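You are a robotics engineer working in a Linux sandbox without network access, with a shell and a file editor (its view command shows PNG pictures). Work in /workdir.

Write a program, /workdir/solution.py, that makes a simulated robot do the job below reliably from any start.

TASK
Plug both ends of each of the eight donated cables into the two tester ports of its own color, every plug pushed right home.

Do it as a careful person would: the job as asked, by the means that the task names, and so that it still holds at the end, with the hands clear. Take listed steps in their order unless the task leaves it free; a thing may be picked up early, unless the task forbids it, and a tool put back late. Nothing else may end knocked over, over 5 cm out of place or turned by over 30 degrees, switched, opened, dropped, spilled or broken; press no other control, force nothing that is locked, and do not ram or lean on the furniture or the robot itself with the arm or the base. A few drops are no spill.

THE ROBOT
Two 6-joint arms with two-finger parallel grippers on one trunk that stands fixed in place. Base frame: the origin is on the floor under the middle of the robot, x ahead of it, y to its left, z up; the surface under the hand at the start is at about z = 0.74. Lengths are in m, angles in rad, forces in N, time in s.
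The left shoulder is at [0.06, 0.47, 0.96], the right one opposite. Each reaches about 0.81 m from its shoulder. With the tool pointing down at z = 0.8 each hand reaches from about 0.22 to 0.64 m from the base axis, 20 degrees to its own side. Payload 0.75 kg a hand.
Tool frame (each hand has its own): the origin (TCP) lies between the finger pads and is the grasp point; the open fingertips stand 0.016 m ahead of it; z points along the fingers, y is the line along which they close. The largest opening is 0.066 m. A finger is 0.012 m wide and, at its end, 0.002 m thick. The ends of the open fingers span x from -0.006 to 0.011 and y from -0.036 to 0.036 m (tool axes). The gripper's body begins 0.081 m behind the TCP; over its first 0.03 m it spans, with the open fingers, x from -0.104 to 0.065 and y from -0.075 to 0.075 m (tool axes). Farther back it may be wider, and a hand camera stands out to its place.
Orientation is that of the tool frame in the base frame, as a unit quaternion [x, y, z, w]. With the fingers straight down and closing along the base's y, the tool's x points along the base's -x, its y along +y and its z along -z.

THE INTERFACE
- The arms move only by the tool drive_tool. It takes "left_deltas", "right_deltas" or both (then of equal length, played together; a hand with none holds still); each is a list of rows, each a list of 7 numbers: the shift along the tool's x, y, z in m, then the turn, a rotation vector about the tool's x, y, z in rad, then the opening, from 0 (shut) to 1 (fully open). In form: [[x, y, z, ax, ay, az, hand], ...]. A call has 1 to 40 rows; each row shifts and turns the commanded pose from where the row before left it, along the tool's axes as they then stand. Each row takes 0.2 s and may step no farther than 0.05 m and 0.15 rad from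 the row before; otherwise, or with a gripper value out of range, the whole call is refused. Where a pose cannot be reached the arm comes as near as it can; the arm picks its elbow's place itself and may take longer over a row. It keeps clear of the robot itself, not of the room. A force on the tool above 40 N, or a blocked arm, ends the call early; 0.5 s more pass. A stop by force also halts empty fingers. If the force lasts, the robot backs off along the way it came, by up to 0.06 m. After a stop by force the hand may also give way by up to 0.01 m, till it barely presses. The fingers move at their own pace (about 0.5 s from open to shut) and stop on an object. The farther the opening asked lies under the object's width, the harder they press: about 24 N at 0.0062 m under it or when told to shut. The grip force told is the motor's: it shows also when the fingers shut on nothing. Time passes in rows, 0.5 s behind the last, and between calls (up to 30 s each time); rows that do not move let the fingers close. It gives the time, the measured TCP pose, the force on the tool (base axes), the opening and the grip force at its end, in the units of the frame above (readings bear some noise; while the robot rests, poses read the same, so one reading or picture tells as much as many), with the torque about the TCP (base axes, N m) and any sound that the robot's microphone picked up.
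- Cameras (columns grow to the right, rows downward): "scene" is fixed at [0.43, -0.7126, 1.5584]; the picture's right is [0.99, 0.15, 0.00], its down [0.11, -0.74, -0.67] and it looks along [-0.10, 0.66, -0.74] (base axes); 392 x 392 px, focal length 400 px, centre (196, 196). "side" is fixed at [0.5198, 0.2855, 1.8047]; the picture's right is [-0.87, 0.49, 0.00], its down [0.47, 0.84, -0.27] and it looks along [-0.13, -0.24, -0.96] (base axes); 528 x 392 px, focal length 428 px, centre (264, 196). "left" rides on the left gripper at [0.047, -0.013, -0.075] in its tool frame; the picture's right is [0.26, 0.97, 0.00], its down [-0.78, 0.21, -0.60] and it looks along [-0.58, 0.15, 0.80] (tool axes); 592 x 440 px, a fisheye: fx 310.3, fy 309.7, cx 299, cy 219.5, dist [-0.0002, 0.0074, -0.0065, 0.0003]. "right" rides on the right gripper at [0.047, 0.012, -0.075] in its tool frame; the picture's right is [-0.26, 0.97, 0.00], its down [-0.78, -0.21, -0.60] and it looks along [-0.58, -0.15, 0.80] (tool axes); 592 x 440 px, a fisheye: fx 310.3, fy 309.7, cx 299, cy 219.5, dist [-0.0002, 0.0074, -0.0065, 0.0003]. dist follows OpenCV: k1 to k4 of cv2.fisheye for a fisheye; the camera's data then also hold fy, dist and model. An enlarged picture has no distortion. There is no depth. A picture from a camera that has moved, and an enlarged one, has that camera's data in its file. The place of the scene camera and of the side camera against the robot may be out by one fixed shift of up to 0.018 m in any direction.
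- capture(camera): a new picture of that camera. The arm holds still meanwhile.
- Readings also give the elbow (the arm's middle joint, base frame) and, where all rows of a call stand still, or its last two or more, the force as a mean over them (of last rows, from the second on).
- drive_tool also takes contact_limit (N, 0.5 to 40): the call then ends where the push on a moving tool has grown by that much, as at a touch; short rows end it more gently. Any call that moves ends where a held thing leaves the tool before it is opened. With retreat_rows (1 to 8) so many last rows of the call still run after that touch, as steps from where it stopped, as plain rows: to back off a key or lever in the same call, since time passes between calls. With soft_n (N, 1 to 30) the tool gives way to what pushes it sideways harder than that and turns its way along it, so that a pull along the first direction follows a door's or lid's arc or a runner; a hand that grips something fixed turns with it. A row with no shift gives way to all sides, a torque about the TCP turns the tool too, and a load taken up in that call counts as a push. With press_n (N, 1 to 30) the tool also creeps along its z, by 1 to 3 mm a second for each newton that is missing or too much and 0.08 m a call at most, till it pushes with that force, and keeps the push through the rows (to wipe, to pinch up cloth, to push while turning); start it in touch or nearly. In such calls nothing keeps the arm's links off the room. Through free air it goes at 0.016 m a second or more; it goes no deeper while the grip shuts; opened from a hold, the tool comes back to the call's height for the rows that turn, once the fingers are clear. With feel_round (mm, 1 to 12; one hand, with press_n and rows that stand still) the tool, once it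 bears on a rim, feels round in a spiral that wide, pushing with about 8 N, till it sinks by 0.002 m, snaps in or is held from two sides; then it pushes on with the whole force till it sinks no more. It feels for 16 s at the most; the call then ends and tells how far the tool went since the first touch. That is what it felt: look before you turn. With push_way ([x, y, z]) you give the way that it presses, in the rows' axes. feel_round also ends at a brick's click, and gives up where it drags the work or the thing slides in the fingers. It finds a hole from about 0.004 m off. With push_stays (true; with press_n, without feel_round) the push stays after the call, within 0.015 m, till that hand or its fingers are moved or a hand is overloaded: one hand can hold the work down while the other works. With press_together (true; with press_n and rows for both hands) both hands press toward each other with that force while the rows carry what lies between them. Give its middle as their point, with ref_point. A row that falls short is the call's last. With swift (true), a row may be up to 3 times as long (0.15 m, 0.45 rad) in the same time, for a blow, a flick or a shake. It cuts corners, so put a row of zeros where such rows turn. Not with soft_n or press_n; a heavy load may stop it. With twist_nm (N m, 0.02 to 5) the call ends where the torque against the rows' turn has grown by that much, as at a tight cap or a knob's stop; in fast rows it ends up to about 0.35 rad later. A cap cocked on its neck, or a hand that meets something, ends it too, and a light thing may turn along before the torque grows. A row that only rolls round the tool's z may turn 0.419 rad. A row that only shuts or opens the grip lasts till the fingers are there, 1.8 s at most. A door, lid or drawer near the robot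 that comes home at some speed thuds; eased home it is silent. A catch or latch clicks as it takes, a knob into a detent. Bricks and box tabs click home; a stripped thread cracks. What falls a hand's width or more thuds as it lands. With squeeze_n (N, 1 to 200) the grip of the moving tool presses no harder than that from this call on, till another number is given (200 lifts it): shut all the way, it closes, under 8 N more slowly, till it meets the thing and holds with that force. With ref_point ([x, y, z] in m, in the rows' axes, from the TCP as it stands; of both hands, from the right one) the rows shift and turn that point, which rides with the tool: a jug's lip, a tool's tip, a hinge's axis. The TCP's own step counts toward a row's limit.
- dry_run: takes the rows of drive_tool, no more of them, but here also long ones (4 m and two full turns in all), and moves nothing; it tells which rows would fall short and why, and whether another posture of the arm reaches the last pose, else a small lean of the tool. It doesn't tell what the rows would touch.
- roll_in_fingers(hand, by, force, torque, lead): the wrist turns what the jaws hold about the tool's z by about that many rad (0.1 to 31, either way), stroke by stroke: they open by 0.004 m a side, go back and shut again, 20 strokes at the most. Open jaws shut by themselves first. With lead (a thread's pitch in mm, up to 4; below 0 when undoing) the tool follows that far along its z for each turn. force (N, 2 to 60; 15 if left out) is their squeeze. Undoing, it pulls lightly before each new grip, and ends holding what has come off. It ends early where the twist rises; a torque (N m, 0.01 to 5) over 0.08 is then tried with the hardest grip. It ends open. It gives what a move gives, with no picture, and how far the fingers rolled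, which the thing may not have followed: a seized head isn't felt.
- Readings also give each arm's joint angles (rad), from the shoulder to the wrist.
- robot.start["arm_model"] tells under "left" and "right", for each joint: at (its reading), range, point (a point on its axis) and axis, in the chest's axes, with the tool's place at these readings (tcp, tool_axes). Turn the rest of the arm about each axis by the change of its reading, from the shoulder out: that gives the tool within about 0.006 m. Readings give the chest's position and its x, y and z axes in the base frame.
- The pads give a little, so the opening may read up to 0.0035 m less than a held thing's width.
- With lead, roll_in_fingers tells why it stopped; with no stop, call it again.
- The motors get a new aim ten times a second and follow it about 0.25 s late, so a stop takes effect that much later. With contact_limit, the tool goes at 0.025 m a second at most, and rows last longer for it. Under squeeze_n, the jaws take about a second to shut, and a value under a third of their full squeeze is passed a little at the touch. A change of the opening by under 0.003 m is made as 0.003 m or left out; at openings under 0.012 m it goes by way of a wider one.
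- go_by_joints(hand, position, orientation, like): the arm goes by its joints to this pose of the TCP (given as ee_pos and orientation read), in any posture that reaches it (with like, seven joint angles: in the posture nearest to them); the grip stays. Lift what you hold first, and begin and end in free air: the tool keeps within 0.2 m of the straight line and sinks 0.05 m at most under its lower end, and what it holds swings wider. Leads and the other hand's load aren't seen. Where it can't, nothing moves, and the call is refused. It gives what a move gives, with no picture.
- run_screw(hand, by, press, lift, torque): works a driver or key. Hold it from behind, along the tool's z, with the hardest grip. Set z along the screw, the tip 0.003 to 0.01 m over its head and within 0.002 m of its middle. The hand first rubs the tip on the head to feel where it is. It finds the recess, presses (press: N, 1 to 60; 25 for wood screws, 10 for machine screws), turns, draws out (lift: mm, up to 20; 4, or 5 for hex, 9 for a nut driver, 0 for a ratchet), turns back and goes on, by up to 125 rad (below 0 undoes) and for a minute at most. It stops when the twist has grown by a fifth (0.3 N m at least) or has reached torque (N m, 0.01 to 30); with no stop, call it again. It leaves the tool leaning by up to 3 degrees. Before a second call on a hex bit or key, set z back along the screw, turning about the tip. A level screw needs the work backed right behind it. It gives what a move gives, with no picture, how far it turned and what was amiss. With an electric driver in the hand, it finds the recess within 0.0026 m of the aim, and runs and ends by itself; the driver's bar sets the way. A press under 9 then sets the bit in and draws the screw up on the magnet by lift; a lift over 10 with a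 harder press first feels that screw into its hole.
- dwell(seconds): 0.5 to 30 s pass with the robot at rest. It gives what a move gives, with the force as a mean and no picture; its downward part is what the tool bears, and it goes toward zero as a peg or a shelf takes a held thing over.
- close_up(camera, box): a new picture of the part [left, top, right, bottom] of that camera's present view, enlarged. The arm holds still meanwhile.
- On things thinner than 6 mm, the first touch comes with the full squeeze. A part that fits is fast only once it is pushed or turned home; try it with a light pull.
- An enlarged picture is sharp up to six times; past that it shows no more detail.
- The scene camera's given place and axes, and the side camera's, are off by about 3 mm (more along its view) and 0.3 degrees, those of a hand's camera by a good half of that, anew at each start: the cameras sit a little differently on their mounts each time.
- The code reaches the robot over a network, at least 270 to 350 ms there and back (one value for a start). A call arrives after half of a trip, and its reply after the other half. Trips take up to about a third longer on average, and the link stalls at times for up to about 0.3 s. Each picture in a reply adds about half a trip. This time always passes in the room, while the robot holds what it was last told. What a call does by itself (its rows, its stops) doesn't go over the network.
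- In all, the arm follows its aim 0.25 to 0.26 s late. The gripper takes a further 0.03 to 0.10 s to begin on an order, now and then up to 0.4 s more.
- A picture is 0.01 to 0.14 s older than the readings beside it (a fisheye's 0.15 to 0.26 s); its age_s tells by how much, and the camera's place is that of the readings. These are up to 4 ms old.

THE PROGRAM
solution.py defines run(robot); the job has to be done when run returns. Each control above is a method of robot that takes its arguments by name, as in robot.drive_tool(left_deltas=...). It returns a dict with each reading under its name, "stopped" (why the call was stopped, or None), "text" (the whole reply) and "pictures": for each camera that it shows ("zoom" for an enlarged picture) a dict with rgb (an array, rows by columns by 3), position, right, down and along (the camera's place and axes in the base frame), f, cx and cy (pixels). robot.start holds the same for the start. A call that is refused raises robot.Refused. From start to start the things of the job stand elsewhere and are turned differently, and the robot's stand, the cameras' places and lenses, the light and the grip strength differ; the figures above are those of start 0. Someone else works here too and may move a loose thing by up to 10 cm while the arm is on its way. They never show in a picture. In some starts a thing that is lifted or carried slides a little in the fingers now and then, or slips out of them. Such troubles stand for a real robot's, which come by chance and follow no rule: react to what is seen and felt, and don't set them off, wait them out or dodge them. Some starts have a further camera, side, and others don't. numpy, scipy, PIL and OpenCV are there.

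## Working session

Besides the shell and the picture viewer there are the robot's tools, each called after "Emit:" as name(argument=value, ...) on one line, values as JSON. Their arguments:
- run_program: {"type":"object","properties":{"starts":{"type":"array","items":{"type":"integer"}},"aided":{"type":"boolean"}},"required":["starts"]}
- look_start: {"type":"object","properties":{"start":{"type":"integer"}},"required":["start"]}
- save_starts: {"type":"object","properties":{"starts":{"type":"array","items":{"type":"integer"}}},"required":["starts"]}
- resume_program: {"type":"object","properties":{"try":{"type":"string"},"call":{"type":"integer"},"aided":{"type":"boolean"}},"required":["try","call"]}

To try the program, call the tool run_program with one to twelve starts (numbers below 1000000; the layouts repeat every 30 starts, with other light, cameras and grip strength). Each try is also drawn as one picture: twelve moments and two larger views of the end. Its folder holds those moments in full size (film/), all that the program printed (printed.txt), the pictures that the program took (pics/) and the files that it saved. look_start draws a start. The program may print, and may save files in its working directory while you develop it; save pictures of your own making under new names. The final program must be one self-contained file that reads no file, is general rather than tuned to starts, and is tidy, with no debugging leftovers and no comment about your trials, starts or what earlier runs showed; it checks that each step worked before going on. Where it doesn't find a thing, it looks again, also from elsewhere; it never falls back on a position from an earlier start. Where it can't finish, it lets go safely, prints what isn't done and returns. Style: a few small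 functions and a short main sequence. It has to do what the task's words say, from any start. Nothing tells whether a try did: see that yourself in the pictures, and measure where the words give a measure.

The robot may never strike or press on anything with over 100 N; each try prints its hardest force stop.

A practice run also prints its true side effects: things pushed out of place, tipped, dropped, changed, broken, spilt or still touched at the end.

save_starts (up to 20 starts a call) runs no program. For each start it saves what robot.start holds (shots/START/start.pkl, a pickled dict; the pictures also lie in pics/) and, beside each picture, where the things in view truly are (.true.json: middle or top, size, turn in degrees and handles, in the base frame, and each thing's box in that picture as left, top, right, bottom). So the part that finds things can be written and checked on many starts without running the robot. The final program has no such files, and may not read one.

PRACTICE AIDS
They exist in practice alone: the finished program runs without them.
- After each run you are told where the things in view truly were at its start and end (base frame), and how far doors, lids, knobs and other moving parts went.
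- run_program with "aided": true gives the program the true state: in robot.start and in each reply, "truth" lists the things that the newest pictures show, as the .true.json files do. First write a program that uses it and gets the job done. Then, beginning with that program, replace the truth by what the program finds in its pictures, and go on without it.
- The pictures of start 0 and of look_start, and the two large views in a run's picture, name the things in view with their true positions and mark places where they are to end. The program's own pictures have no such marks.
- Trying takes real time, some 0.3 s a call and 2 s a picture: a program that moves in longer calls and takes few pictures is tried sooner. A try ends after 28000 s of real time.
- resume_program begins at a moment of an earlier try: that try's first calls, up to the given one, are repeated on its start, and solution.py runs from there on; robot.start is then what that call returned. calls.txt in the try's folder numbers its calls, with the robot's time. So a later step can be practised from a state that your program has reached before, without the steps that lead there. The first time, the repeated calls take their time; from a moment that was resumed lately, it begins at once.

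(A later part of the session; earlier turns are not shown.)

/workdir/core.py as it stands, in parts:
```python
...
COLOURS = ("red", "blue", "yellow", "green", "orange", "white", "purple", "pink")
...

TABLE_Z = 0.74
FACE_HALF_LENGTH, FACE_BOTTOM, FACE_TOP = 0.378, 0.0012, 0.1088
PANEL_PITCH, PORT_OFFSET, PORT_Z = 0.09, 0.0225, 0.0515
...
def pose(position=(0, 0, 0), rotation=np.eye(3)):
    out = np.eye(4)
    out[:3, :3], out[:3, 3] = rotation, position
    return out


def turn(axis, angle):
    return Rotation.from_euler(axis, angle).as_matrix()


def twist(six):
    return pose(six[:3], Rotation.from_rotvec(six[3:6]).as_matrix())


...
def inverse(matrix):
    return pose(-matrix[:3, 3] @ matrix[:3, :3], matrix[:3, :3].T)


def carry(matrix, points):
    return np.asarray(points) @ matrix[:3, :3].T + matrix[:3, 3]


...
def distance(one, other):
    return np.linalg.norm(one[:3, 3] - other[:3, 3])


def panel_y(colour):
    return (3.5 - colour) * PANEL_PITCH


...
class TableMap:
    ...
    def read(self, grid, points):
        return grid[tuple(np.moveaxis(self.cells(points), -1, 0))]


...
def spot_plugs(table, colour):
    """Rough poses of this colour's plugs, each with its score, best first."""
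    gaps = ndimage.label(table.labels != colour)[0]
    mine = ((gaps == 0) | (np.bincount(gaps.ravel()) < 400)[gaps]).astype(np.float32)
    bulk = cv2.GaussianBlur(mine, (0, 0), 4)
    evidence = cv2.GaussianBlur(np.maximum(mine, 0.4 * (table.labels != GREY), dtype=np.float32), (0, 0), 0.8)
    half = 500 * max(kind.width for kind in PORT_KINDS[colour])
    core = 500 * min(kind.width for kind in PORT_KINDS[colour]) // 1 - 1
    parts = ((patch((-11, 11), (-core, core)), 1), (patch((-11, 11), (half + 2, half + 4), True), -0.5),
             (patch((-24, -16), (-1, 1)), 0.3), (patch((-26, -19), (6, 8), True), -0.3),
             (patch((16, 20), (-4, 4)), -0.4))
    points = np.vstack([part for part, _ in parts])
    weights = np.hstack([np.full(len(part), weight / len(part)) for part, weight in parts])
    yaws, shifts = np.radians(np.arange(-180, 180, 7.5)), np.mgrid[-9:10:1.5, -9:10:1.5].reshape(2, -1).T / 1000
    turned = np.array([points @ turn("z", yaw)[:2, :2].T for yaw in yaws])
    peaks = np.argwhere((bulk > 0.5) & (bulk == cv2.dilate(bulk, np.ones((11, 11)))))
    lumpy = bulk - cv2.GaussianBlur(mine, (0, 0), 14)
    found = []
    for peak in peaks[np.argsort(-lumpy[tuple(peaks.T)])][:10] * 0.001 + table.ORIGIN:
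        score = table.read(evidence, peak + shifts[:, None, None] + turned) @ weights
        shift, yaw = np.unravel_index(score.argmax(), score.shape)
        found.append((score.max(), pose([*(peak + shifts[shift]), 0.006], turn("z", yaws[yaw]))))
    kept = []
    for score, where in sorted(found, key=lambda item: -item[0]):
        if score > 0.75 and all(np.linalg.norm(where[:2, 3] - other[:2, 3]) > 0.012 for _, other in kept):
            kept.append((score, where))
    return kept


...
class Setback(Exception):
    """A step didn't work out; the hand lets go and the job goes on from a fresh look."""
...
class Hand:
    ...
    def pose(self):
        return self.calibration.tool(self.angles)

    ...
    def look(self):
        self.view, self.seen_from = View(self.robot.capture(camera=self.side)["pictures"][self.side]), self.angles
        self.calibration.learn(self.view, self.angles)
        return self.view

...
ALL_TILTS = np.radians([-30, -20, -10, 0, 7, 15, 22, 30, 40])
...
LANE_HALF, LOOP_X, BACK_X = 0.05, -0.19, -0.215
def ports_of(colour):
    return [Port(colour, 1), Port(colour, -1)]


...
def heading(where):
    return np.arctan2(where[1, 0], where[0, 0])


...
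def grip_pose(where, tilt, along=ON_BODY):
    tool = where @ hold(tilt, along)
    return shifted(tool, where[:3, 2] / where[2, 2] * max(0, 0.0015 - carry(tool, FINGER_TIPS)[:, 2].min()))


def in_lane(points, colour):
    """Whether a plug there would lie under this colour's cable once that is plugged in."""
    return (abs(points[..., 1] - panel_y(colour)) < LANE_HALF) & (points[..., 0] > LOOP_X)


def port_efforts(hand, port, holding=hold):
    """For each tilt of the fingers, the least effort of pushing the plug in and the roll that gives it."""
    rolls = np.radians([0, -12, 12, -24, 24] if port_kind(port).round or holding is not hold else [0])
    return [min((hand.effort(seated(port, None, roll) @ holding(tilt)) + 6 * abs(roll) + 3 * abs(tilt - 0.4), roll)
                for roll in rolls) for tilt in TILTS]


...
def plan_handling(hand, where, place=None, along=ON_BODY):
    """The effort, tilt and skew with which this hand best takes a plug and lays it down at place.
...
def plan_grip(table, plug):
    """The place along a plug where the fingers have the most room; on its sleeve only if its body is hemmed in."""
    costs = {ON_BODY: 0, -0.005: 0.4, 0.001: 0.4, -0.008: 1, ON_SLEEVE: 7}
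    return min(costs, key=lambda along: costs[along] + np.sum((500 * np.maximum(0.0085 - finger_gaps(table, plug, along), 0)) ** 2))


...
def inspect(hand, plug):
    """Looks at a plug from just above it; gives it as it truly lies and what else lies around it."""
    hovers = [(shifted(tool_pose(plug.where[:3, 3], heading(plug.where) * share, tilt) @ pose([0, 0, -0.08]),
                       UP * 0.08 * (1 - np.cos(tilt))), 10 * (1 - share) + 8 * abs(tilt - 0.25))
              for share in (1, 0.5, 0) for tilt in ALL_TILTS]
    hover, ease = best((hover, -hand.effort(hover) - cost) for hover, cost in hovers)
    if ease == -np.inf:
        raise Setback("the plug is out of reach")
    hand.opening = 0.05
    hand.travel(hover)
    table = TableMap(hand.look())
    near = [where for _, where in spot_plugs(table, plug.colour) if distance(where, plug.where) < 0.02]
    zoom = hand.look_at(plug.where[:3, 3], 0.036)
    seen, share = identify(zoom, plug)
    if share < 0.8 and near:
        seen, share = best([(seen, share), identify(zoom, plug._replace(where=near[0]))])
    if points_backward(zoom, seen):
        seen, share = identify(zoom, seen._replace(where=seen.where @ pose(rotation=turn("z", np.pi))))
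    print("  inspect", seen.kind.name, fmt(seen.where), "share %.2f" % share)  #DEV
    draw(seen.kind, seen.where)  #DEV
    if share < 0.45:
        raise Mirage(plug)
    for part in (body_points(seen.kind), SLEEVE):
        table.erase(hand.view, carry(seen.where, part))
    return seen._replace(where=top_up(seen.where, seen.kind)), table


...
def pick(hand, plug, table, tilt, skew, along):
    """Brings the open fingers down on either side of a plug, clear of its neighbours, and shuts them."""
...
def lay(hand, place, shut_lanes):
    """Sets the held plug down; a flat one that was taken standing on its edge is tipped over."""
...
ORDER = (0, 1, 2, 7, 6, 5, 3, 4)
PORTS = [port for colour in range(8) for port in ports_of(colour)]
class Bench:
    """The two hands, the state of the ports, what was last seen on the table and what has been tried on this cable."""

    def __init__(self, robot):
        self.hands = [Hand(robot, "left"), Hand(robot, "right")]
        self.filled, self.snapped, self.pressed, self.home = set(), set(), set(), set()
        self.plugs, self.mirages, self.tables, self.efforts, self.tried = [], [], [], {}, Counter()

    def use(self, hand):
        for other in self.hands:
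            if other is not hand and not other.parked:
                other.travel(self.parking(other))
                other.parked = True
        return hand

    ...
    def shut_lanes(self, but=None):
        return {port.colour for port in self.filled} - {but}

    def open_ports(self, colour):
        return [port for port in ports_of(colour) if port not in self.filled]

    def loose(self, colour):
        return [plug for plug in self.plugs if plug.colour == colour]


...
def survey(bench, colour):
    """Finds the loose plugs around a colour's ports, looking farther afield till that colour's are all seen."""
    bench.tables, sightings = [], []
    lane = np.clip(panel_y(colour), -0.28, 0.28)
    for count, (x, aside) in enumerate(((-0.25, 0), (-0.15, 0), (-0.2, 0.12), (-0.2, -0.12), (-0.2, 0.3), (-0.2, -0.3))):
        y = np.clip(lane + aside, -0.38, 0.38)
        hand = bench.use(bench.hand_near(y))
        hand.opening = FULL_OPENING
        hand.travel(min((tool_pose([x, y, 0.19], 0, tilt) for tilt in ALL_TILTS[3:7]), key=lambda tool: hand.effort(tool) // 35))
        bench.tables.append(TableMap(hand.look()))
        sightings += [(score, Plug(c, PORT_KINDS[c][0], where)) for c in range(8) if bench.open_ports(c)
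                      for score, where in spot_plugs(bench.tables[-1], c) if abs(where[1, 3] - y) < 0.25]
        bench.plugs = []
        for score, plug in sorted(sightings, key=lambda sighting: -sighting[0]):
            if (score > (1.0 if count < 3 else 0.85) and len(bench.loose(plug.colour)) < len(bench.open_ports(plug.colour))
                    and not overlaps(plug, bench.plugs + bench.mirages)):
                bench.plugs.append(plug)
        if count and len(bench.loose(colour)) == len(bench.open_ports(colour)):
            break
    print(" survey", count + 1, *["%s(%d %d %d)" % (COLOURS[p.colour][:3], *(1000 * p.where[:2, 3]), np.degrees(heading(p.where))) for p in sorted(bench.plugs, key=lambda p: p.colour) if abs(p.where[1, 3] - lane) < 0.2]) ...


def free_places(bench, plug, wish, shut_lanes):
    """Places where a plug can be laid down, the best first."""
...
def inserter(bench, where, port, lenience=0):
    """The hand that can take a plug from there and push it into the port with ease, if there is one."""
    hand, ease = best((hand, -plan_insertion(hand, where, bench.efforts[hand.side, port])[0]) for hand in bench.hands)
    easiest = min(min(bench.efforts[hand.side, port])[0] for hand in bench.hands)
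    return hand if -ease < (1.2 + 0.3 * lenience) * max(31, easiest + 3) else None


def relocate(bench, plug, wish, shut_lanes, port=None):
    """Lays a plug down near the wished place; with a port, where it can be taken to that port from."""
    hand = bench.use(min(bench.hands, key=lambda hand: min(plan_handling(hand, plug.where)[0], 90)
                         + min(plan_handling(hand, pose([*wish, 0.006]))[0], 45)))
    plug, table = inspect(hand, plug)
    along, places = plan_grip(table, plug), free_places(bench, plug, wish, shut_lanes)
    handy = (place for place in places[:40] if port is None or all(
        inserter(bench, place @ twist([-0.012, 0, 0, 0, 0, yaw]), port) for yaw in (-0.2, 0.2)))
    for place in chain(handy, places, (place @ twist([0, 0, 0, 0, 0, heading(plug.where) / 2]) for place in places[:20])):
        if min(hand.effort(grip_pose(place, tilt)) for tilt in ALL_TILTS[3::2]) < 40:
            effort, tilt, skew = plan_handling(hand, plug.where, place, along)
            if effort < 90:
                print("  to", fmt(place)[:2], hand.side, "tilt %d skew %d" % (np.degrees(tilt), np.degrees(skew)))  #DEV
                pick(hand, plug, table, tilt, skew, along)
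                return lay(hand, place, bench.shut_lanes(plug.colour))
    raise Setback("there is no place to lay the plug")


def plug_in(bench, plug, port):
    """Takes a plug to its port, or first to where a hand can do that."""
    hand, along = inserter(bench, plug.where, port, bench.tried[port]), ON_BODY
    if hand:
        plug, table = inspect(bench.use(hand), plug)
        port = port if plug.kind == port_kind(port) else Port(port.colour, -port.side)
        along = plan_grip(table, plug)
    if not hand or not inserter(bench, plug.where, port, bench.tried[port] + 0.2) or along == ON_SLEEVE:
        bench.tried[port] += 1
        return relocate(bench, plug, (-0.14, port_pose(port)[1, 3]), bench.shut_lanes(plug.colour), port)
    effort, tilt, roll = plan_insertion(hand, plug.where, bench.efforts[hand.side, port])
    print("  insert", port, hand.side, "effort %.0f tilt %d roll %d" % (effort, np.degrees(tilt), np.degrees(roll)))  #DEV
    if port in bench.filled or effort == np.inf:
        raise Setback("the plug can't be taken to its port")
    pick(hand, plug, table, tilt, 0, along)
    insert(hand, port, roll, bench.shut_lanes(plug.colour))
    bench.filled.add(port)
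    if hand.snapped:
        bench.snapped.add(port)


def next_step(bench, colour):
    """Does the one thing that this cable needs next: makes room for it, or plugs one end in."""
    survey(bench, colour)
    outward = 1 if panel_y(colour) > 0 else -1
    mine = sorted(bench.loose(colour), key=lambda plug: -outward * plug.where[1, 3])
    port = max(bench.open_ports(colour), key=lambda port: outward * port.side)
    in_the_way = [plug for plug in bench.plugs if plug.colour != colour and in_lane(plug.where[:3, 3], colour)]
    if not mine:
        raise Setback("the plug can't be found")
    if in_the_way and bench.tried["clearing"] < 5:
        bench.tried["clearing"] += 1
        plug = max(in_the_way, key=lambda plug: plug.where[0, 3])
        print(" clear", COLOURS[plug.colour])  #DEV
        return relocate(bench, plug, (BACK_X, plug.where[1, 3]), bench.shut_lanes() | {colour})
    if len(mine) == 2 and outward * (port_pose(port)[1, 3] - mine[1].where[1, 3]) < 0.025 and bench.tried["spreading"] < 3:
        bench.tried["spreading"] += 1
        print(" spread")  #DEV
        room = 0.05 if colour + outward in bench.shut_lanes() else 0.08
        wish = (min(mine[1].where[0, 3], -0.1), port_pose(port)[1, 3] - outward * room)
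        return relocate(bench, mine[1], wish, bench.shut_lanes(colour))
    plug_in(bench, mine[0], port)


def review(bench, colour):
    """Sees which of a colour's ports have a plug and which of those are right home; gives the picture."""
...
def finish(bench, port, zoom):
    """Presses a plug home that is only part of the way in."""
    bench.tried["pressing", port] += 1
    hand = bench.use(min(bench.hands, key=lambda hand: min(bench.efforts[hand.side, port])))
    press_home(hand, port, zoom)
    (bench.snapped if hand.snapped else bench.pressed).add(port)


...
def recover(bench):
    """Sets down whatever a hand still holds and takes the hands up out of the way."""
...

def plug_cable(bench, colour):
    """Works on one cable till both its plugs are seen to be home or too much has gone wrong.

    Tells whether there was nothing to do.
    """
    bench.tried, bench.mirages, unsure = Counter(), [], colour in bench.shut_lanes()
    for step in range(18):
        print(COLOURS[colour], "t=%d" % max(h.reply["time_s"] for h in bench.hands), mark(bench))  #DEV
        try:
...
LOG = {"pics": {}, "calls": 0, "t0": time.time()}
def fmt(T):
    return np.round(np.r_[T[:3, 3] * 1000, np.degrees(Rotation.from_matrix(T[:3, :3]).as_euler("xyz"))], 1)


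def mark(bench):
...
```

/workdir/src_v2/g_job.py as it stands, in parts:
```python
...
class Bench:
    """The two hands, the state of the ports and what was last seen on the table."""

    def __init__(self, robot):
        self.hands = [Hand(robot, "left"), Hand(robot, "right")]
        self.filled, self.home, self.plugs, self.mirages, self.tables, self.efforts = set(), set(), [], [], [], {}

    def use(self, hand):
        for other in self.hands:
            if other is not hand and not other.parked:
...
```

```bash
cd /workdir && python3 - <<'EOF'
p='src/a_base.py'; s=open(p).read()
s=s.replace("TABLE_Z = 0.74\n","TABLE_Z, TABLE_EDGE = 0.74, -0.3\n")
open(p,'w').write(s)
p='src/c_spot.py'; s=open(p).read()
s=s.replace("if score > 0.75 and all(np.linalg.norm(where[:2, 3] - other[:2, 3]) > 0.012 for _, other in kept):",
"if score > 0.75 and where[0, 3] > TABLE_EDGE and all(distance(where, other) > 0.012 for _, other in kept):")
open(p,'w').write(s)
p='src/g_job.py'; s=open(p).read()
a=s.index("def relocate("); b=s.index("def plug_in(")
s=s[:a]+'''def relocate(bench, plug, wish, shut_lanes, port=None):
    """Lays a plug down near the wished place; with a port, where it can be taken to that port from.

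    One that points back at the robot is taken end for end, and only turned part of the way.
    """
    backward = abs(heading(plug.where)) > 2.1
    flip = pose(rotation=turn("z", np.pi * backward))
    hand = bench.use(min(bench.hands, key=lambda hand: min(plan_handling(hand, plug.where @ flip)[0], 90)
                         + min(plan_handling(hand, pose([*wish, 0.006]))[0], 45)))
    plug, table = inspect(hand, plug)
    along, places = 0 if backward else plan_grip(table, plug), free_places(bench, plug, wish, shut_lanes)
    handy = (place for place in places[:40] if port is None or all(
        inserter(bench, place @ twist([-0.012, 0, 0, 0, 0, yaw]), port) for yaw in (-0.2, 0.2)))
    turned = [place @ twist([0, 0, 0, 0, 0, share * heading(plug.where)]) @ flip for share in (0.5, 0.7) for place in places[:40:2]]
    plug = plug._replace(where=plug.where @ flip)
    if plan_handling(hand, plug.where, None, along)[0] >= 90:
        raise Setback("the plug is out of reach")
    for place in turned if backward else chain(handy, places, turned):
        if min(hand.effort(grip_pose(place, tilt)) for tilt in ALL_TILTS[1::2]) < 40:
            effort, tilt, skew = plan_handling(hand, plug.where, place, along)
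            if effort < 90:
                print("  to", fmt(place)[[0, 1, 5]], hand.side, "tilt %d skew %d" % (np.degrees(tilt), np.degrees(skew)))  #DEV
                pick(hand, plug, table, tilt, skew, along)
                return lay(hand, place, bench.shut_lanes(plug.colour))
    raise Setback("there is no place to lay the plug")


def retreat(bench, plug):
    """The place behind the lanes where a plug can go without running into its twin, which follows along its own cable."""
    wish = np.array([BACK_X, plug.where[1, 3]])
    for twin in bench.loose(plug.colour):
        now, then = carry(inverse(twin.where), [plug.where[:3, 3], [*wish, 0]])[:, 1]
        if twin is not plug and abs(heading(twin.where)) < 0.9:
            wish[1] += np.sign(now) * np.clip(0.04 - np.sign(now) * then, 0, 0.06)
    return wish


'''+s[b:]
a=s.index("def next_step("); b=s.index("    if len(mine) == 2 and outward")
s=s[:a]+'''def can_wait_for(bench, colour, other):
    """Whether this cable's plugs get to their ports without crossing the other's lane."""
    side = np.sign(other - colour)
    return all(side * (plug.where[1, 3] - panel_y(other)) > LANE_HALF for plug in bench.loose(colour))


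def next_step(bench, colour, tried):
    """Does the one thing that this cable needs next: makes room for it, or plugs one end in."""
    survey(bench, colour)
    outward = 1 if panel_y(colour) > 0 else -1
    mine = sorted(bench.loose(colour), key=lambda plug: -outward * plug.where[1, 3])
    port = max(bench.open_ports(colour), key=lambda port: outward * port.side)
    in_the_way = [plug for plug in bench.plugs if plug.colour != colour and in_lane(plug.where[:3, 3], colour)]
    if not mine:
        raise Setback("the plug can't be found")
    for other in (plug.colour for plug in in_the_way):
        if len(mine) == 2 and other not in bench.begun and can_wait_for(bench, colour, other):
            print(" wait for", COLOURS[other])  #DEV
            return plug_cable(bench, other)
    if in_the_way and tried["clearing"] < 5:
        tried["clearing"] += 1
        plug = max(in_the_way, key=lambda plug: plug.where[0, 3] - 2 * abs(retreat(bench, plug)[1] - plug.where[1, 3]))
        print(" clear", COLOURS[plug.colour])  #DEV
        return relocate(bench, plug, retreat(bench, plug), bench.shut_lanes() | {colour})
'''+s[b:]
s=s.replace('bench.tried["spreading"]','tried["spreading"]').replace("plug_in(bench, mine[0], port)","plug_in(bench, mine[0], port, tried)")
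s=s.replace("def plug_in(bench, plug, port):","def plug_in(bench, plug, port, tried):").replace("bench.tried[port]","tried[port]")
s=s.replace('''    bench.tried["pressing", port] += 1
    hand = bench.use''','''    hand = bench.use''')
a=s.index("def plug_cable(")
s=s[:a]+'''def survives(bench, step, *arguments):
    """Does a step; if that goes wrong, it frees the hands and tells so."""
    try:
        step(bench, *arguments)
    except Mirage as mirage:
        print("  MIRAGE")  #DEV
        bench.mirages.append(mirage.args[0])
    except (Setback, bench.hands[0].robot.Refused) as reason:
        print("  SETBACK", reason)  #DEV
        recover(bench)
        return False
    return True


def advance(bench, colour, tried, unsure):
    """Checks on a cable's ports where that is due, and does what is needed next."""
    print(COLOURS[colour], "t=%d" % max(h.reply["time_s"] for h in bench.hands), mark(bench))  #DEV
    if unsure or not bench.open_ports(colour) or bench.filled.intersection(ports_of(colour)) - bench.snapped - bench.home:
        zoom = review(bench, colour)
        for port in ports_of(colour):
            if port in bench.filled - bench.home and tried["pressing", port] < 3:
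                tried["pressing", port] += 1
                return finish(bench, port, zoom)
    if bench.open_ports(colour):
        return next_step(bench, colour, tried)
    tried["all"] = 1


def plug_cable(bench, colour):
    """Works on one cable till both its plugs are seen to be home or too much has gone wrong.

    Tells whether there was nothing to do.
    """
    tried, unsure, bench.mirages = Counter(), colour in bench.shut_lanes(), []
    bench.begun.add(colour)
    for step in range(18):
        unsure = not survives(bench, advance, colour, tried, unsure)
        tried["setbacks"] += unsure
        if tried["all"] or tried["setbacks"] > 3:
            return step == 0
    return False


def run(robot):
    bench = Bench(robot)
    survives(bench, calibrate)
    bench.efforts = {(hand.side, port): port_efforts(hand, port) for hand in bench.hands for port in PORTS}
    for _ in range(LOG.get("rounds", 3)):
        bench.begun = set()
        if all([plug_cable(bench, colour) for colour in LOG.get("order", ORDER) if colour not in bench.begun]):
            break
    survives(bench, Bench.use, None)
    for port in PORTS:
        if port not in bench.home:
            print(f"Not done: the {COLOURS[port.colour]} plug in the {'left' if port.side > 0 else 'right'} port isn't home.")
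'''
s=s.replace('''            hand.look()
    bench.efforts = {(hand.side, port): port_efforts(hand, port) for hand in bench.hands for port in PORTS}
''','''            hand.look()
''')
s=s.replace("self.plugs, self.mirages, self.tables, self.efforts, self.tried = [], [], [], {}, Counter()","self.plugs, self.mirages, self.tables, self.efforts, self.begun = [], [], [], {}, set()")
s=s.replace("the state of the ports, what was last seen on the table and what has been tried on this cable.","the state of the ports and what was last seen on the table.")
open(p,'w').write(s)
EOF
grep -n "bench.tried" src/*.py; bash tools/go.sh; python3 -m pyflakes core.py 2>/dev/null | head
```

```text
import sys; sys.path[:0]=['/workdir/frozen']
from core_31230629 import *
```

```bash
cd /workdir && (nohup bash -c 'while true; do echo $(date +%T) $(free -m | sed -n 2p) n=$(pgrep -fc robot_link); sleep 120; done' > v/mem.log 2>&1 &) ; sleep 1; cat v/mem.log
```

```text
23:06:40 Mem: 3984 344 3483 13 390 3640 n=1
```

Emit:
run_program(starts=[31,34,35,36,37,39,40,41,42,43,44,45])

```text
start 31: the program ran to its end; ended at 1944 s after 1186 calls; force stops 3, the hardest at 45 N; side effects: none; picture: runs/027_start31/film.png
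truly, at the start (base frame, m): red cable middle [0.306, 0.306, 0.743]; red plug middle [0.401, 0.262, 0.745], turned -129.0 degrees; red plug middle [0.366, 0.231, 0.745], turned -125.0 degrees; blue cable middle [0.291, 0.316, 0.746]; blue plug middle [0.357, 0.388, 0.747], turned -57.0 degrees; blue plug middle [0.388, 0.353, 0.747], turned -57.0 degrees; yellow cable middle [0.342, 0.173, 0.743]; yellow plug middle [0.439, 0.204, 0.746], turned -85.0 degrees; yellow plug middle [0.437, 0.158, 0.746], turned -85.0 degrees; green cable middle [0.351, -0.038, 0.743]; green plug middle [0.443, -0.039, 0.746], turned -94.0 degrees; green plug middle [0.445, -0.085, 0.746], turned -94.0 degrees; orange cable middle [0.298, 0.098, 0.743]; orange plug middle [0.41, 0.106, 0.747], turned -97.0 degrees; orange plug middle [0.398, 0.062, 0.747], turned -97.0 degrees; white cable middle [0.282, -0.088, 0.743]
truly, at the end (base frame, m): red cable middle [0.386, 0.342, 0.77]; red plug middle [0.48, 0.367, 0.792], turned -90.0 degrees; red plug middle [0.479, 0.322, 0.791], turned -90.0 degrees; blue cable middle [0.391, 0.268, 0.768]; blue plug middle [0.482, 0.277, 0.792], turned -90.0 degrees; blue plug middle [0.482, 0.232, 0.791], turned -90.0 degrees; yellow cable middle [0.388, 0.164, 0.776]; yellow plug middle [0.483, 0.188, 0.792], turned -90.0 degrees; yellow plug middle [0.483, 0.143, 0.792], turned -90.0 degrees; green cable middle [0.389, 0.094, 0.772]; green plug middle [0.48, 0.098, 0.792], turned -90.0 degrees; green plug middle [0.48, 0.053, 0.792], turned -90.0 degrees; orange cable middle [0.389, -0.028, 0.773]; orange plug middle [0.49, 0.008, 0.792], turned -90.0 degrees; orange plug middle [0.491, -0.038, 0.792], turned -90.0 degrees; white cable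 middle [0.388, -0.102, 0.776]

start 34: the program ran to its end; ended at 1751 s after 1054 calls; force stops 0; side effects: none; picture: runs/027_start34/film.png
truly, at the start (base frame, m): red cable middle [0.323, 0.209, 0.747]; red plug middle [0.424, 0.217, 0.746], turned -100.0 degrees; red plug middle [0.416, 0.175, 0.746], turned -99.0 degrees; blue cable middle [0.367, 0.241, 0.743]; blue plug middle [0.432, 0.313, 0.747], turned -57.0 degrees; blue plug middle [0.463, 0.28, 0.747], turned -55.0 degrees; yellow cable middle [0.393, 0.184, 0.744]; yellow plug middle [0.497, 0.196, 0.746], turned -91.0 degrees; yellow plug middle [0.48, 0.153, 0.746], turned -94.0 degrees; green cable middle [0.377, -0.063, 0.743]; green plug middle [0.472, -0.042, 0.746], turned -91.0 degrees; green plug middle [0.477, -0.087, 0.746], turned -91.0 degrees; orange cable middle [0.368, 0.016, 0.743]; orange plug middle [0.478, 0.038, 0.747], turned -90.0 degrees; orange plug middle [0.472, -0.007, 0.747], turned -90.0 degrees; white cable middle [0.323, -0.161, 0.743]
truly, at the end (base frame, m): red cable middle [0.435, 0.292, 0.771]; red plug middle [0.53, 0.317, 0.792], turned -90.0 degrees; red plug middle [0.529, 0.272, 0.792], turned -90.0 degrees; blue cable middle [0.438, 0.206, 0.768]; blue plug middle [0.532, 0.228, 0.792], turned -91.0 degrees; blue plug middle [0.532, 0.182, 0.792], turned -90.0 degrees; yellow cable middle [0.448, 0.142, 0.772]; yellow plug middle [0.533, 0.138, 0.792], turned -90.0 degrees; yellow plug middle [0.533, 0.093, 0.792], turned -91.0 degrees; green cable middle [0.436, 0.027, 0.77]; green plug middle [0.53, 0.048, 0.791], turned -91.0 degrees; green plug middle [0.53, 0.003, 0.792], turned -90.0 degrees; orange cable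 middle [0.44, -0.074, 0.768]; orange plug middle [0.541, -0.043, 0.792], turned -90.0 degrees; orange plug middle [0.541, -0.088, 0.792], turned -90.0 degrees; white cable middle [0.439, -0.153, 0.774]

start 35: the program ran to its end; ended at 2050 s after 1197 calls; force stops 0; side effects: none; picture: runs/027_start35/film.png
truly, at the start (base frame, m): red cable middle [0.398, 0.251, 0.75]; red plug middle [0.497, 0.227, 0.745], turned -115.0 degrees; red plug middle [0.472, 0.189, 0.745], turned -115.0 degrees; blue cable middle [0.326, 0.213, 0.744]; blue plug middle [0.387, 0.291, 0.747], turned -51.0 degrees; blue plug middle [0.418, 0.259, 0.747], turned -53.0 degrees; yellow cable middle [0.36, 0.154, 0.744]; yellow plug middle [0.459, 0.131, 0.746], turned -112.0 degrees; yellow plug middle [0.438, 0.099, 0.746], turned -111.0 degrees; green cable middle [0.393, -0.094, 0.743]; green plug middle [0.49, -0.1, 0.746], turned -106.0 degrees; green plug middle [0.483, -0.145, 0.746], turned -106.0 degrees; orange cable middle [0.323, 0.026, 0.743]; orange plug middle [0.433, 0.042, 0.747], turned -93.0 degrees; orange plug middle [0.425, -0.002, 0.747], turned -93.0 degrees; white cable middle [0.319, -0.174, 0.744]
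truly, at the end (base frame, m): red cable middle [0.434, 0.291, 0.785]; red plug middle [0.53, 0.317, 0.792], turned -90.0 degrees; red plug middle [0.529, 0.272, 0.792], turned -90.0 degrees; blue cable middle [0.447, 0.188, 0.775]; blue plug middle [0.532, 0.182, 0.792], turned -90.0 degrees; blue plug middle [0.531, 0.227, 0.792], turned -90.0 degrees; yellow cable middle [0.441, 0.124, 0.769]; yellow plug middle [0.533, 0.138, 0.792], turned -90.0 degrees; yellow plug middle [0.533, 0.093, 0.792], turned -90.0 degrees; green cable middle [0.435, 0.028, 0.771]; green plug middle [0.53, 0.048, 0.792], turned -91.0 degrees; green plug middle [0.53, 0.002, 0.792], turned -90.0 degrees; orange cable middle [0.374, -0.129, 0.768]; orange plug middle [0.209, -0.131, 0.718], turned 71.0 degrees; orange plug middle [0.541, -0.088, 0.792], turned -90.0 degrees; white cable middle [0.437, -0.153, 0.779]

start 36: the program ran to its end; ended at 2392 s after 1455 calls; force stops 8, the hardest at 57 N; side effects: none; picture: runs/027_start36/film.png
truly, at the start (base frame, m): red cable middle [0.329, 0.136, 0.744]; red plug middle [0.423, 0.173, 0.745], turned -74.0 degrees; red plug middle [0.428, 0.128, 0.745], turned -74.0 degrees; blue cable middle [0.25, 0.178, 0.743]; blue plug middle [0.345, 0.201, 0.747], turned -90.0 degrees; blue plug middle [0.352, 0.156, 0.747], turned -90.0 degrees; yellow cable middle [0.314, 0.061, 0.743]; yellow plug middle [0.413, 0.083, 0.746], turned -90.0 degrees; yellow plug middle [0.408, 0.038, 0.746], turned -90.0 degrees; green cable middle [0.343, -0.157, 0.744]; green plug middle [0.439, -0.134, 0.746], turned -89.0 degrees; green plug middle [0.443, -0.178, 0.746], turned -90.0 degrees; orange cable middle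 [0.295, -0.012, 0.743]; orange plug middle [0.406, 0.003, 0.747], turned -94.0 degrees; orange plug middle [0.397, -0.042, 0.747], turned -94.0 degrees; white cable middle [0.289, -0.206, 0.743]
truly, at the end (base frame, m): red cable middle [0.386, 0.254, 0.771]; red plug middle [0.48, 0.267, 0.792], turned -90.0 degrees; red plug middle [0.479, 0.222, 0.791], turned -90.0 degrees; blue cable middle [0.387, 0.158, 0.774]; blue plug middle [0.482, 0.177, 0.792], turned -90.0 degrees; blue plug middle [0.482, 0.132, 0.792], turned -90.0 degrees; yellow cable middle [0.388, 0.064, 0.775]; yellow plug middle [0.483, 0.088, 0.792], turned -90.0 degrees; yellow plug middle [0.483, 0.042, 0.792], turned -90.0 degrees; green cable middle [0.425, -0.071, 0.786]; green plug middle [0.48, -0.003, 0.792], turned -89.0 degrees; green plug middle [0.48, -0.047, 0.792], turned -91.0 degrees; orange cable middle [0.346, -0.165, 0.756]; orange plug middle [0.213, -0.095, 0.748], turned 62.0 degrees; orange plug middle [0.488, -0.138, 0.792], turned -90.0 degrees; white cable middle [0.453, -0.154, 0.79]

start 37: the program ran to its end; ended at 2080 s after 1220 calls; force stops 0; side effects: none; picture: runs/027_start37/film.png
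truly, at the start (base frame, m): red cable middle [0.336, 0.214, 0.743]; red plug middle [0.439, 0.222, 0.745], turned -98.0 degrees; red plug middle [0.426, 0.178, 0.745], turned -98.0 degrees; blue cable middle [0.352, 0.286, 0.743]; blue plug middle [0.447, 0.306, 0.747], turned -91.0 degrees; blue plug middle [0.453, 0.261, 0.747], turned -91.0 degrees; yellow cable middle [0.403, 0.147, 0.743]; yellow plug middle [0.5, 0.181, 0.746], turned -91.0 degrees; yellow plug middle [0.493, 0.136, 0.746], turned -91.0 degrees; green cable middle [0.395, -0.06, 0.743]; green plug middle [0.492, -0.061, 0.746], turned -104.0 degrees; green plug middle [0.487, -0.106, 0.746], turned -104.0 degrees; orange cable middle [0.358, 0.02, 0.743]; orange plug middle [0.468, 0.037, 0.747], turned -92.0 degrees; orange plug middle [0.46, -0.007, 0.747], turned -92.0 degrees; white cable middle [0.313, -0.17, 0.744]
truly, at the end (base frame, m): red cable middle [0.435, 0.292, 0.769]; red plug middle [0.53, 0.318, 0.792], turned -90.0 degrees; red plug middle [0.529, 0.272, 0.791], turned -90.0 degrees; blue cable middle [0.437, 0.209, 0.773]; blue plug middle [0.532, 0.227, 0.792], turned -90.0 degrees; blue plug middle [0.532, 0.182, 0.792], turned -90.0 degrees; yellow cable middle [0.442, 0.098, 0.773]; yellow plug middle [0.532, 0.138, 0.792], turned -90.0 degrees; yellow plug middle [0.533, 0.092, 0.792], turned -90.0 degrees; green cable middle [0.435, 0.028, 0.771]; green plug middle [0.53, 0.048, 0.792], turned -91.0 degrees; green plug middle [0.53, 0.003, 0.792], turned -90.0 degrees; orange cable middle [0.414, -0.135, 0.763]; orange plug middle [0.313, -0.05, 0.748], turned 27.0 degrees; orange plug middle [0.541, -0.088, 0.792], turned -90.0 degrees; white cable middle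 [0.44, -0.152, 0.767]

start 39: the program ran to its end; ended at 2243 s after 1262 calls; force stops 0; side effects: blue cable a on the floor; blue cable b on the floor; picture: runs/027_start39/film.png
truly, at the start (base frame, m): red cable middle [0.35, 0.209, 0.743]; red plug middle [0.43, 0.277, 0.745], turned -59.0 degrees; red plug middle [0.433, 0.249, 0.745], turned -51.0 degrees; blue cable middle [0.418, 0.46, 0.743]; blue plug middle [0.511, 0.431, 0.747], turned -121.0 degrees; blue plug middle [0.493, 0.389, 0.747], turned -121.0 degrees; yellow cable middle [0.359, 0.154, 0.752]; yellow plug middle [0.463, 0.16, 0.748], turned 103.0 degrees; yellow plug middle [0.44, 0.146, 0.746], turned 68.0 degrees; green cable middle [0.351, -0.017, 0.745]; green plug middle [0.447, 0.011, 0.746], turned -87.0 degrees; green plug middle [0.448, -0.024, 0.746], turned -82.0 degrees; orange cable middle [0.341, 0.044, 0.745]; orange plug middle [0.425, 0.109, 0.747], turned -68.0 degrees; orange plug middle [0.451, 0.065, 0.747], turned -69.0 degrees; white cable middle [0.37, -0.077, 0.744]
truly, at the end (base frame, m): red cable middle [0.435, 0.342, 0.772]; red plug middle [0.53, 0.368, 0.792], turned -90.0 degrees; red plug middle [0.529, 0.323, 0.792], turned -90.0 degrees; blue cable middle [0.19, 0.576, 0.003]; blue plug middle [0.097, 0.621, 0.007], turned 41.0 degrees; blue plug middle [0.161, 0.682, 0.007], turned 35.0 degrees; yellow cable middle [0.443, 0.17, 0.771]; yellow plug middle [0.533, 0.188, 0.792], turned 90.0 degrees; yellow plug middle [0.533, 0.143, 0.792], turned 89.0 degrees; green cable middle [0.434, 0.02, 0.76]; green plug middle [0.53, 0.098, 0.792], turned -90.0 degrees; green plug middle [0.512, -0.082, 0.746], turned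 -113.0 degrees; orange cable middle [0.439, -0.026, 0.772]; orange plug middle [0.541, 0.008, 0.792], turned -91.0 degrees; orange plug middle [0.541, -0.037, 0.792], turned -90.0 degrees; white cable middle [0.447, -0.079, 0.759]

start 40: the program ran to its end; ended at 1879 s after 1163 calls; force stops 0; side effects: none; picture: runs/027_start40/film.png
truly, at the start (base frame, m): red cable middle [0.325, 0.057, 0.743]; red plug middle [0.406, 0.122, 0.745], turned -64.0 degrees; red plug middle [0.42, 0.078, 0.745], turned -64.0 degrees; blue cable middle [0.374, 0.221, 0.743]; blue plug middle [0.469, 0.244, 0.747], turned -90.0 degrees; blue plug middle [0.476, 0.199, 0.747], turned -90.0 degrees; yellow cable middle [0.406, 0.052, 0.748]; yellow plug middle [0.497, 0.089, 0.746], turned -76.0 degrees; yellow plug middle [0.502, 0.044, 0.746], turned -76.0 degrees; green cable middle [0.389, -0.14, 0.743]; green plug middle [0.486, -0.135, 0.746], turned -101.0 degrees; green plug middle [0.484, -0.18, 0.746], turned -101.0 degrees; orange cable middle [0.358, -0.069, 0.743]; orange plug middle [0.466, -0.039, 0.747], turned -86.0 degrees; orange plug middle [0.463, -0.085, 0.747], turned -86.0 degrees; white cable middle [0.325, -0.236, 0.743]
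truly, at the end (base frame, m): red cable middle [0.436, 0.196, 0.77]; red plug middle [0.529, 0.219, 0.791], turned -95.0 degrees; red plug middle [0.529, 0.172, 0.792], turned -90.0 degrees; blue cable middle [0.45, 0.117, 0.765]; blue plug middle [0.532, 0.128, 0.792], turned -91.0 degrees; blue plug middle [0.532, 0.082, 0.792], turned -89.0 degrees; yellow cable middle [0.473, 0.064, 0.788]; yellow plug middle [0.533, 0.037, 0.792], turned -89.0 degrees; yellow plug middle [0.533, -0.007, 0.792], turned -91.0 degrees; green cable middle [0.435, -0.072, 0.772]; green plug middle [0.53, -0.052, 0.792], turned -90.0 degrees; green plug middle [0.53, -0.097, 0.792], turned -90.0 degrees; orange cable middle [0.363, -0.168, 0.77]; orange plug middle [0.227, -0.107, 0.701], turned 18.0 degrees; orange plug middle [0.541, -0.187, 0.792], turned -90.0 degrees; white cable middle [0.439, -0.252, 0.774]

start 41: the program ran to its end; ended at 2081 s after 1255 calls; force stops 0; side effects: none; picture: runs/027_start41/film.png
truly, at the start (base frame, m): red cable middle [0.25, 0.228, 0.743]; red plug middle [0.353, 0.238, 0.745], turned -97.0 degrees; red plug middle [0.341, 0.194, 0.745], turned -97.0 degrees; blue cable middle [0.354, 0.285, 0.743]; blue plug middle [0.451, 0.296, 0.747], turned -97.0 degrees; blue plug middle [0.452, 0.251, 0.747], turned -97.0 degrees; yellow cable middle [0.344, 0.152, 0.743]; yellow plug middle [0.445, 0.134, 0.746], turned -114.0 degrees; yellow plug middle [0.421, 0.095, 0.746], turned -114.0 degrees; green cable middle [0.339, -0.084, 0.743]; green plug middle [0.435, -0.062, 0.746], turned -91.0 degrees; green plug middle [0.44, -0.107, 0.746], turned -91.0 degrees; orange cable middle [0.294, 0.046, 0.743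]; orange plug middle [0.405, 0.049, 0.747], turned -100.0 degrees; orange plug middle [0.392, 0.006, 0.747], turned -100.0 degrees; white cable middle [0.266, -0.143, 0.744]
truly, at the end (base frame, m): red cable middle [0.385, 0.293, 0.769]; red plug middle [0.48, 0.317, 0.792], turned -90.0 degrees; red plug middle [0.478, 0.272, 0.791], turned -90.0 degrees; blue cable middle [0.454, 0.166, 0.765]; blue plug middle [0.481, 0.227, 0.792], turned -89.0 degrees; blue plug middle [0.482, 0.183, 0.792], turned -91.0 degrees; yellow cable middle [0.389, 0.111, 0.775]; yellow plug middle [0.483, 0.138, 0.792], turned -90.0 degrees; yellow plug middle [0.483, 0.093, 0.792], turned -90.0 degrees; green cable middle [0.385, 0.027, 0.771]; green plug middle [0.48, 0.047, 0.792], turned -90.0 degrees; green plug middle [0.48, 0.002, 0.792], turned -90.0 degrees; orange cable middle [0.389, -0.073, 0.768]; orange plug middle [0.49, -0.042, 0.792], turned -91.0 degrees; orange plug middle [0.49, -0.088, 0.792], turned -90.0 degrees; white cable middle [0.389, -0.152, 0.771]

start 42: the program ran to its end; ended at 2642 s after 1596 calls; force stops 2, the hardest at 51 N; side effects: none; picture: runs/027_start42/film.png
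truly, at the start (base frame, m): red cable middle [0.3, 0.134, 0.744]; red plug middle [0.363, 0.21, 0.745], turned -56.0 degrees; red plug middle [0.385, 0.184, 0.745], turned -49.0 degrees; blue cable middle [0.327, 0.382, 0.743]; blue plug middle [0.421, 0.356, 0.747], turned -119.0 degrees; blue plug middle [0.404, 0.313, 0.747], turned -119.0 degrees; yellow cable middle [0.322, 0.125, 0.746]; yellow plug middle [0.421, 0.14, 0.747], turned -90.0 degrees; yellow plug middle [0.417, 0.096, 0.746], turned -96.0 degrees; green cable middle [0.321, -0.082, 0.743]; green plug middle [0.408, -0.051, 0.746], turned -73.0 degrees; green plug middle [0.427, -0.093, 0.746], turned -73.0 degrees; orange cable middle [0.328, 0.03, 0.743]; orange plug middle [0.439, 0.045, 0.747], turned -93.0 degrees; orange plug middle [0.43, 0.001, 0.747], turned -93.0 degrees; white cable middle [0.254, -0.129, 0.744]
truly, at the end (base frame, m): red cable middle [0.396, 0.255, 0.778]; red plug middle [0.48, 0.317, 0.791], turned -87.0 degrees; red plug middle [0.479, 0.271, 0.792], turned -86.0 degrees; blue cable middle [0.389, 0.211, 0.767]; blue plug middle [0.482, 0.228, 0.792], turned -91.0 degrees; blue plug middle [0.482, 0.182, 0.792], turned -89.0 degrees; yellow cable middle [0.413, 0.159, 0.784]; yellow plug middle [0.483, 0.092, 0.792], turned -89.0 degrees; yellow plug middle [0.483, 0.138, 0.792], turned -90.0 degrees; green cable middle [0.388, 0.043, 0.773]; green plug middle [0.48, 0.048, 0.792], turned -90.0 degrees; green plug middle [0.48, 0.002, 0.792], turned -88.0 degrees; orange cable middle [0.39, -0.078, 0.768]; orange plug middle [0.49, -0.043, 0.792], turned -90.0 degrees; orange plug middle [0.49, -0.088, 0.792], turned -90.0 degrees; white cable middle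 [0.371, -0.119, 0.763]

start 43: the program ran to its end; ended at 1942 s after 1162 calls; force stops 0; side effects: none; picture: runs/027_start43/film.png
truly, at the start (base frame, m): red cable middle [0.321, 0.156, 0.743]; red plug middle [0.421, 0.178, 0.745], turned -86.0 degrees; red plug middle [0.416, 0.136, 0.745], turned -92.0 degrees; blue cable middle [0.331, 0.288, 0.743]; blue plug middle [0.424, 0.319, 0.747], turned -85.0 degrees; blue plug middle [0.434, 0.274, 0.747], turned -85.0 degrees; yellow cable middle [0.321, 0.066, 0.743]; yellow plug middle [0.421, 0.088, 0.746], turned -89.0 degrees; yellow plug middle [0.415, 0.043, 0.746], turned -90.0 degrees; green cable middle [0.279, -0.109, 0.744]; green plug middle [0.376, -0.1, 0.746], turned -99.0 degrees; green plug middle [0.376, -0.146, 0.746], turned -99.0 degrees; orange cable middle [0.336, -0.063, 0.743]; orange plug middle [0.431, -0.003, 0.747], turned -69.0 degrees; orange plug middle [0.44, -0.048, 0.747], turned -69.0 degrees; white cable middle [0.282, -0.199, 0.743]
truly, at the end (base frame, m): red cable middle [0.385, 0.242, 0.769]; red plug middle [0.48, 0.267, 0.792], turned -90.0 degrees; red plug middle [0.478, 0.222, 0.791], turned -90.0 degrees; blue cable middle [0.389, 0.166, 0.771]; blue plug middle [0.482, 0.178, 0.792], turned -91.0 degrees; blue plug middle [0.482, 0.132, 0.792], turned -90.0 degrees; yellow cable middle [0.388, 0.064, 0.775]; yellow plug middle [0.482, 0.087, 0.792], turned -90.0 degrees; yellow plug middle [0.483, 0.043, 0.792], turned -90.0 degrees; green cable middle [0.385, -0.023, 0.772]; green plug middle [0.48, -0.003, 0.792], turned -90.0 degrees; green plug middle [0.48, -0.048, 0.792], turned -90.0 degrees; orange cable middle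 [0.389, -0.128, 0.769]; orange plug middle [0.49, -0.093, 0.792], turned -90.0 degrees; orange plug middle [0.491, -0.138, 0.792], turned -90.0 degrees; white cable middle [0.389, -0.203, 0.772]

start 44: the program ran to its end; ended at 2207 s after 1298 calls; force stops 0; side effects: none; picture: runs/027_start44/film.png
truly, at the start (base frame, m): red cable middle [0.269, 0.193, 0.743]; red plug middle [0.372, 0.179, 0.745], turned -110.0 degrees; red plug middle [0.35, 0.139, 0.745], turned -110.0 degrees; blue cable middle [0.25, 0.299, 0.743]; blue plug middle [0.344, 0.272, 0.747], turned -119.0 degrees; blue plug middle [0.327, 0.229, 0.747], turned -119.0 degrees; yellow cable middle [0.349, 0.119, 0.743]; yellow plug middle [0.446, 0.153, 0.746], turned -107.0 degrees; yellow plug middle [0.427, 0.112, 0.746], turned -107.0 degrees; green cable middle [0.326, -0.115, 0.745]; green plug middle [0.424, -0.089, 0.746], turned -90.0 degrees; green plug middle [0.423, -0.133, 0.746], turned -86.0 degrees; orange cable middle [0.308, -0.005, 0.743]; orange plug middle [0.419, 0.005, 0.747], turned -96.0 degrees; orange plug middle [0.408, -0.039, 0.747], turned -96.0 degrees; white cable middle [0.348, -0.178, 0.744]
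truly, at the end (base frame, m): red cable middle [0.385, 0.242, 0.772]; red plug middle [0.48, 0.268, 0.792], turned -90.0 degrees; red plug middle [0.479, 0.223, 0.792], turned -90.0 degrees; blue cable middle [0.389, 0.164, 0.769]; blue plug middle [0.482, 0.178, 0.792], turned -91.0 degrees; blue plug middle [0.482, 0.133, 0.792], turned -90.0 degrees; yellow cable middle [0.401, 0.036, 0.769]; yellow plug middle [0.482, 0.088, 0.792], turned -90.0 degrees; yellow plug middle [0.483, 0.043, 0.792], turned -90.0 degrees; green cable middle [0.436, -0.077, 0.787]; green plug middle [0.48, -0.002, 0.792], turned -89.0 degrees; green plug middle [0.48, -0.047, 0.792], turned -90.0 degrees; orange cable middle [0.389, -0.122, 0.77]; orange plug middle [0.491, -0.092, 0.792], turned -90.0 degrees; orange plug middle [0.491, -0.137, 0.792], turned -90.0 degrees; white cable middle [0.451, -0.15, 0.792]

start 45: the program ran to its end; ended at 1666 s after 1037 calls; force stops 0; side effects: none; picture: runs/027_start45/film.png
truly, at the start (base frame, m): red cable middle [0.296, 0.204, 0.743]; red plug middle [0.399, 0.217, 0.745], turned -95.0 degrees; red plug middle [0.387, 0.173, 0.746], turned -96.0 degrees; blue cable middle [0.333, 0.366, 0.743]; blue plug middle [0.43, 0.37, 0.747], turned -101.0 degrees; blue plug middle [0.428, 0.325, 0.747], turned -101.0 degrees; yellow cable middle [0.403, 0.17, 0.743]; yellow plug middle [0.49, 0.223, 0.746], turned -71.0 degrees; yellow plug middle [0.499, 0.178, 0.746], turned -71.0 degrees; green cable middle [0.34, -0.019, 0.743]; green plug middle [0.436, -0.002, 0.746], turned -94.0 degrees; green plug middle [0.439, -0.047, 0.746], turned -94.0 degrees; orange cable middle [0.366, 0.089, 0.743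]; orange plug middle [0.476, 0.108, 0.747], turned -92.0 degrees; orange plug middle [0.469, 0.063, 0.747], turned -91.0 degrees; white cable middle [0.369, -0.102, 0.743]
truly, at the end (base frame, m): red cable middle [0.435, 0.342, 0.771]; red plug middle [0.53, 0.367, 0.792], turned -90.0 degrees; red plug middle [0.529, 0.322, 0.792], turned -90.0 degrees; blue cable middle [0.439, 0.265, 0.768]; blue plug middle [0.531, 0.278, 0.792], turned -91.0 degrees; blue plug middle [0.532, 0.232, 0.792], turned -90.0 degrees; yellow cable middle [0.439, 0.163, 0.774]; yellow plug middle [0.533, 0.187, 0.792], turned -90.0 degrees; yellow plug middle [0.533, 0.142, 0.792], turned -90.0 degrees; green cable middle [0.434, 0.078, 0.772]; green plug middle [0.529, 0.098, 0.792], turned -91.0 degrees; green plug middle [0.529, 0.052, 0.792], turned -90.0 degrees; orange cable middle [0.438, -0.027, 0.773]; orange plug middle [0.541, 0.008, 0.792], turned -91.0 degrees; orange plug middle [0.541, -0.038, 0.792], turned -90.0 degrees; white cable middle [0.438, -0.103, 0.774]
```

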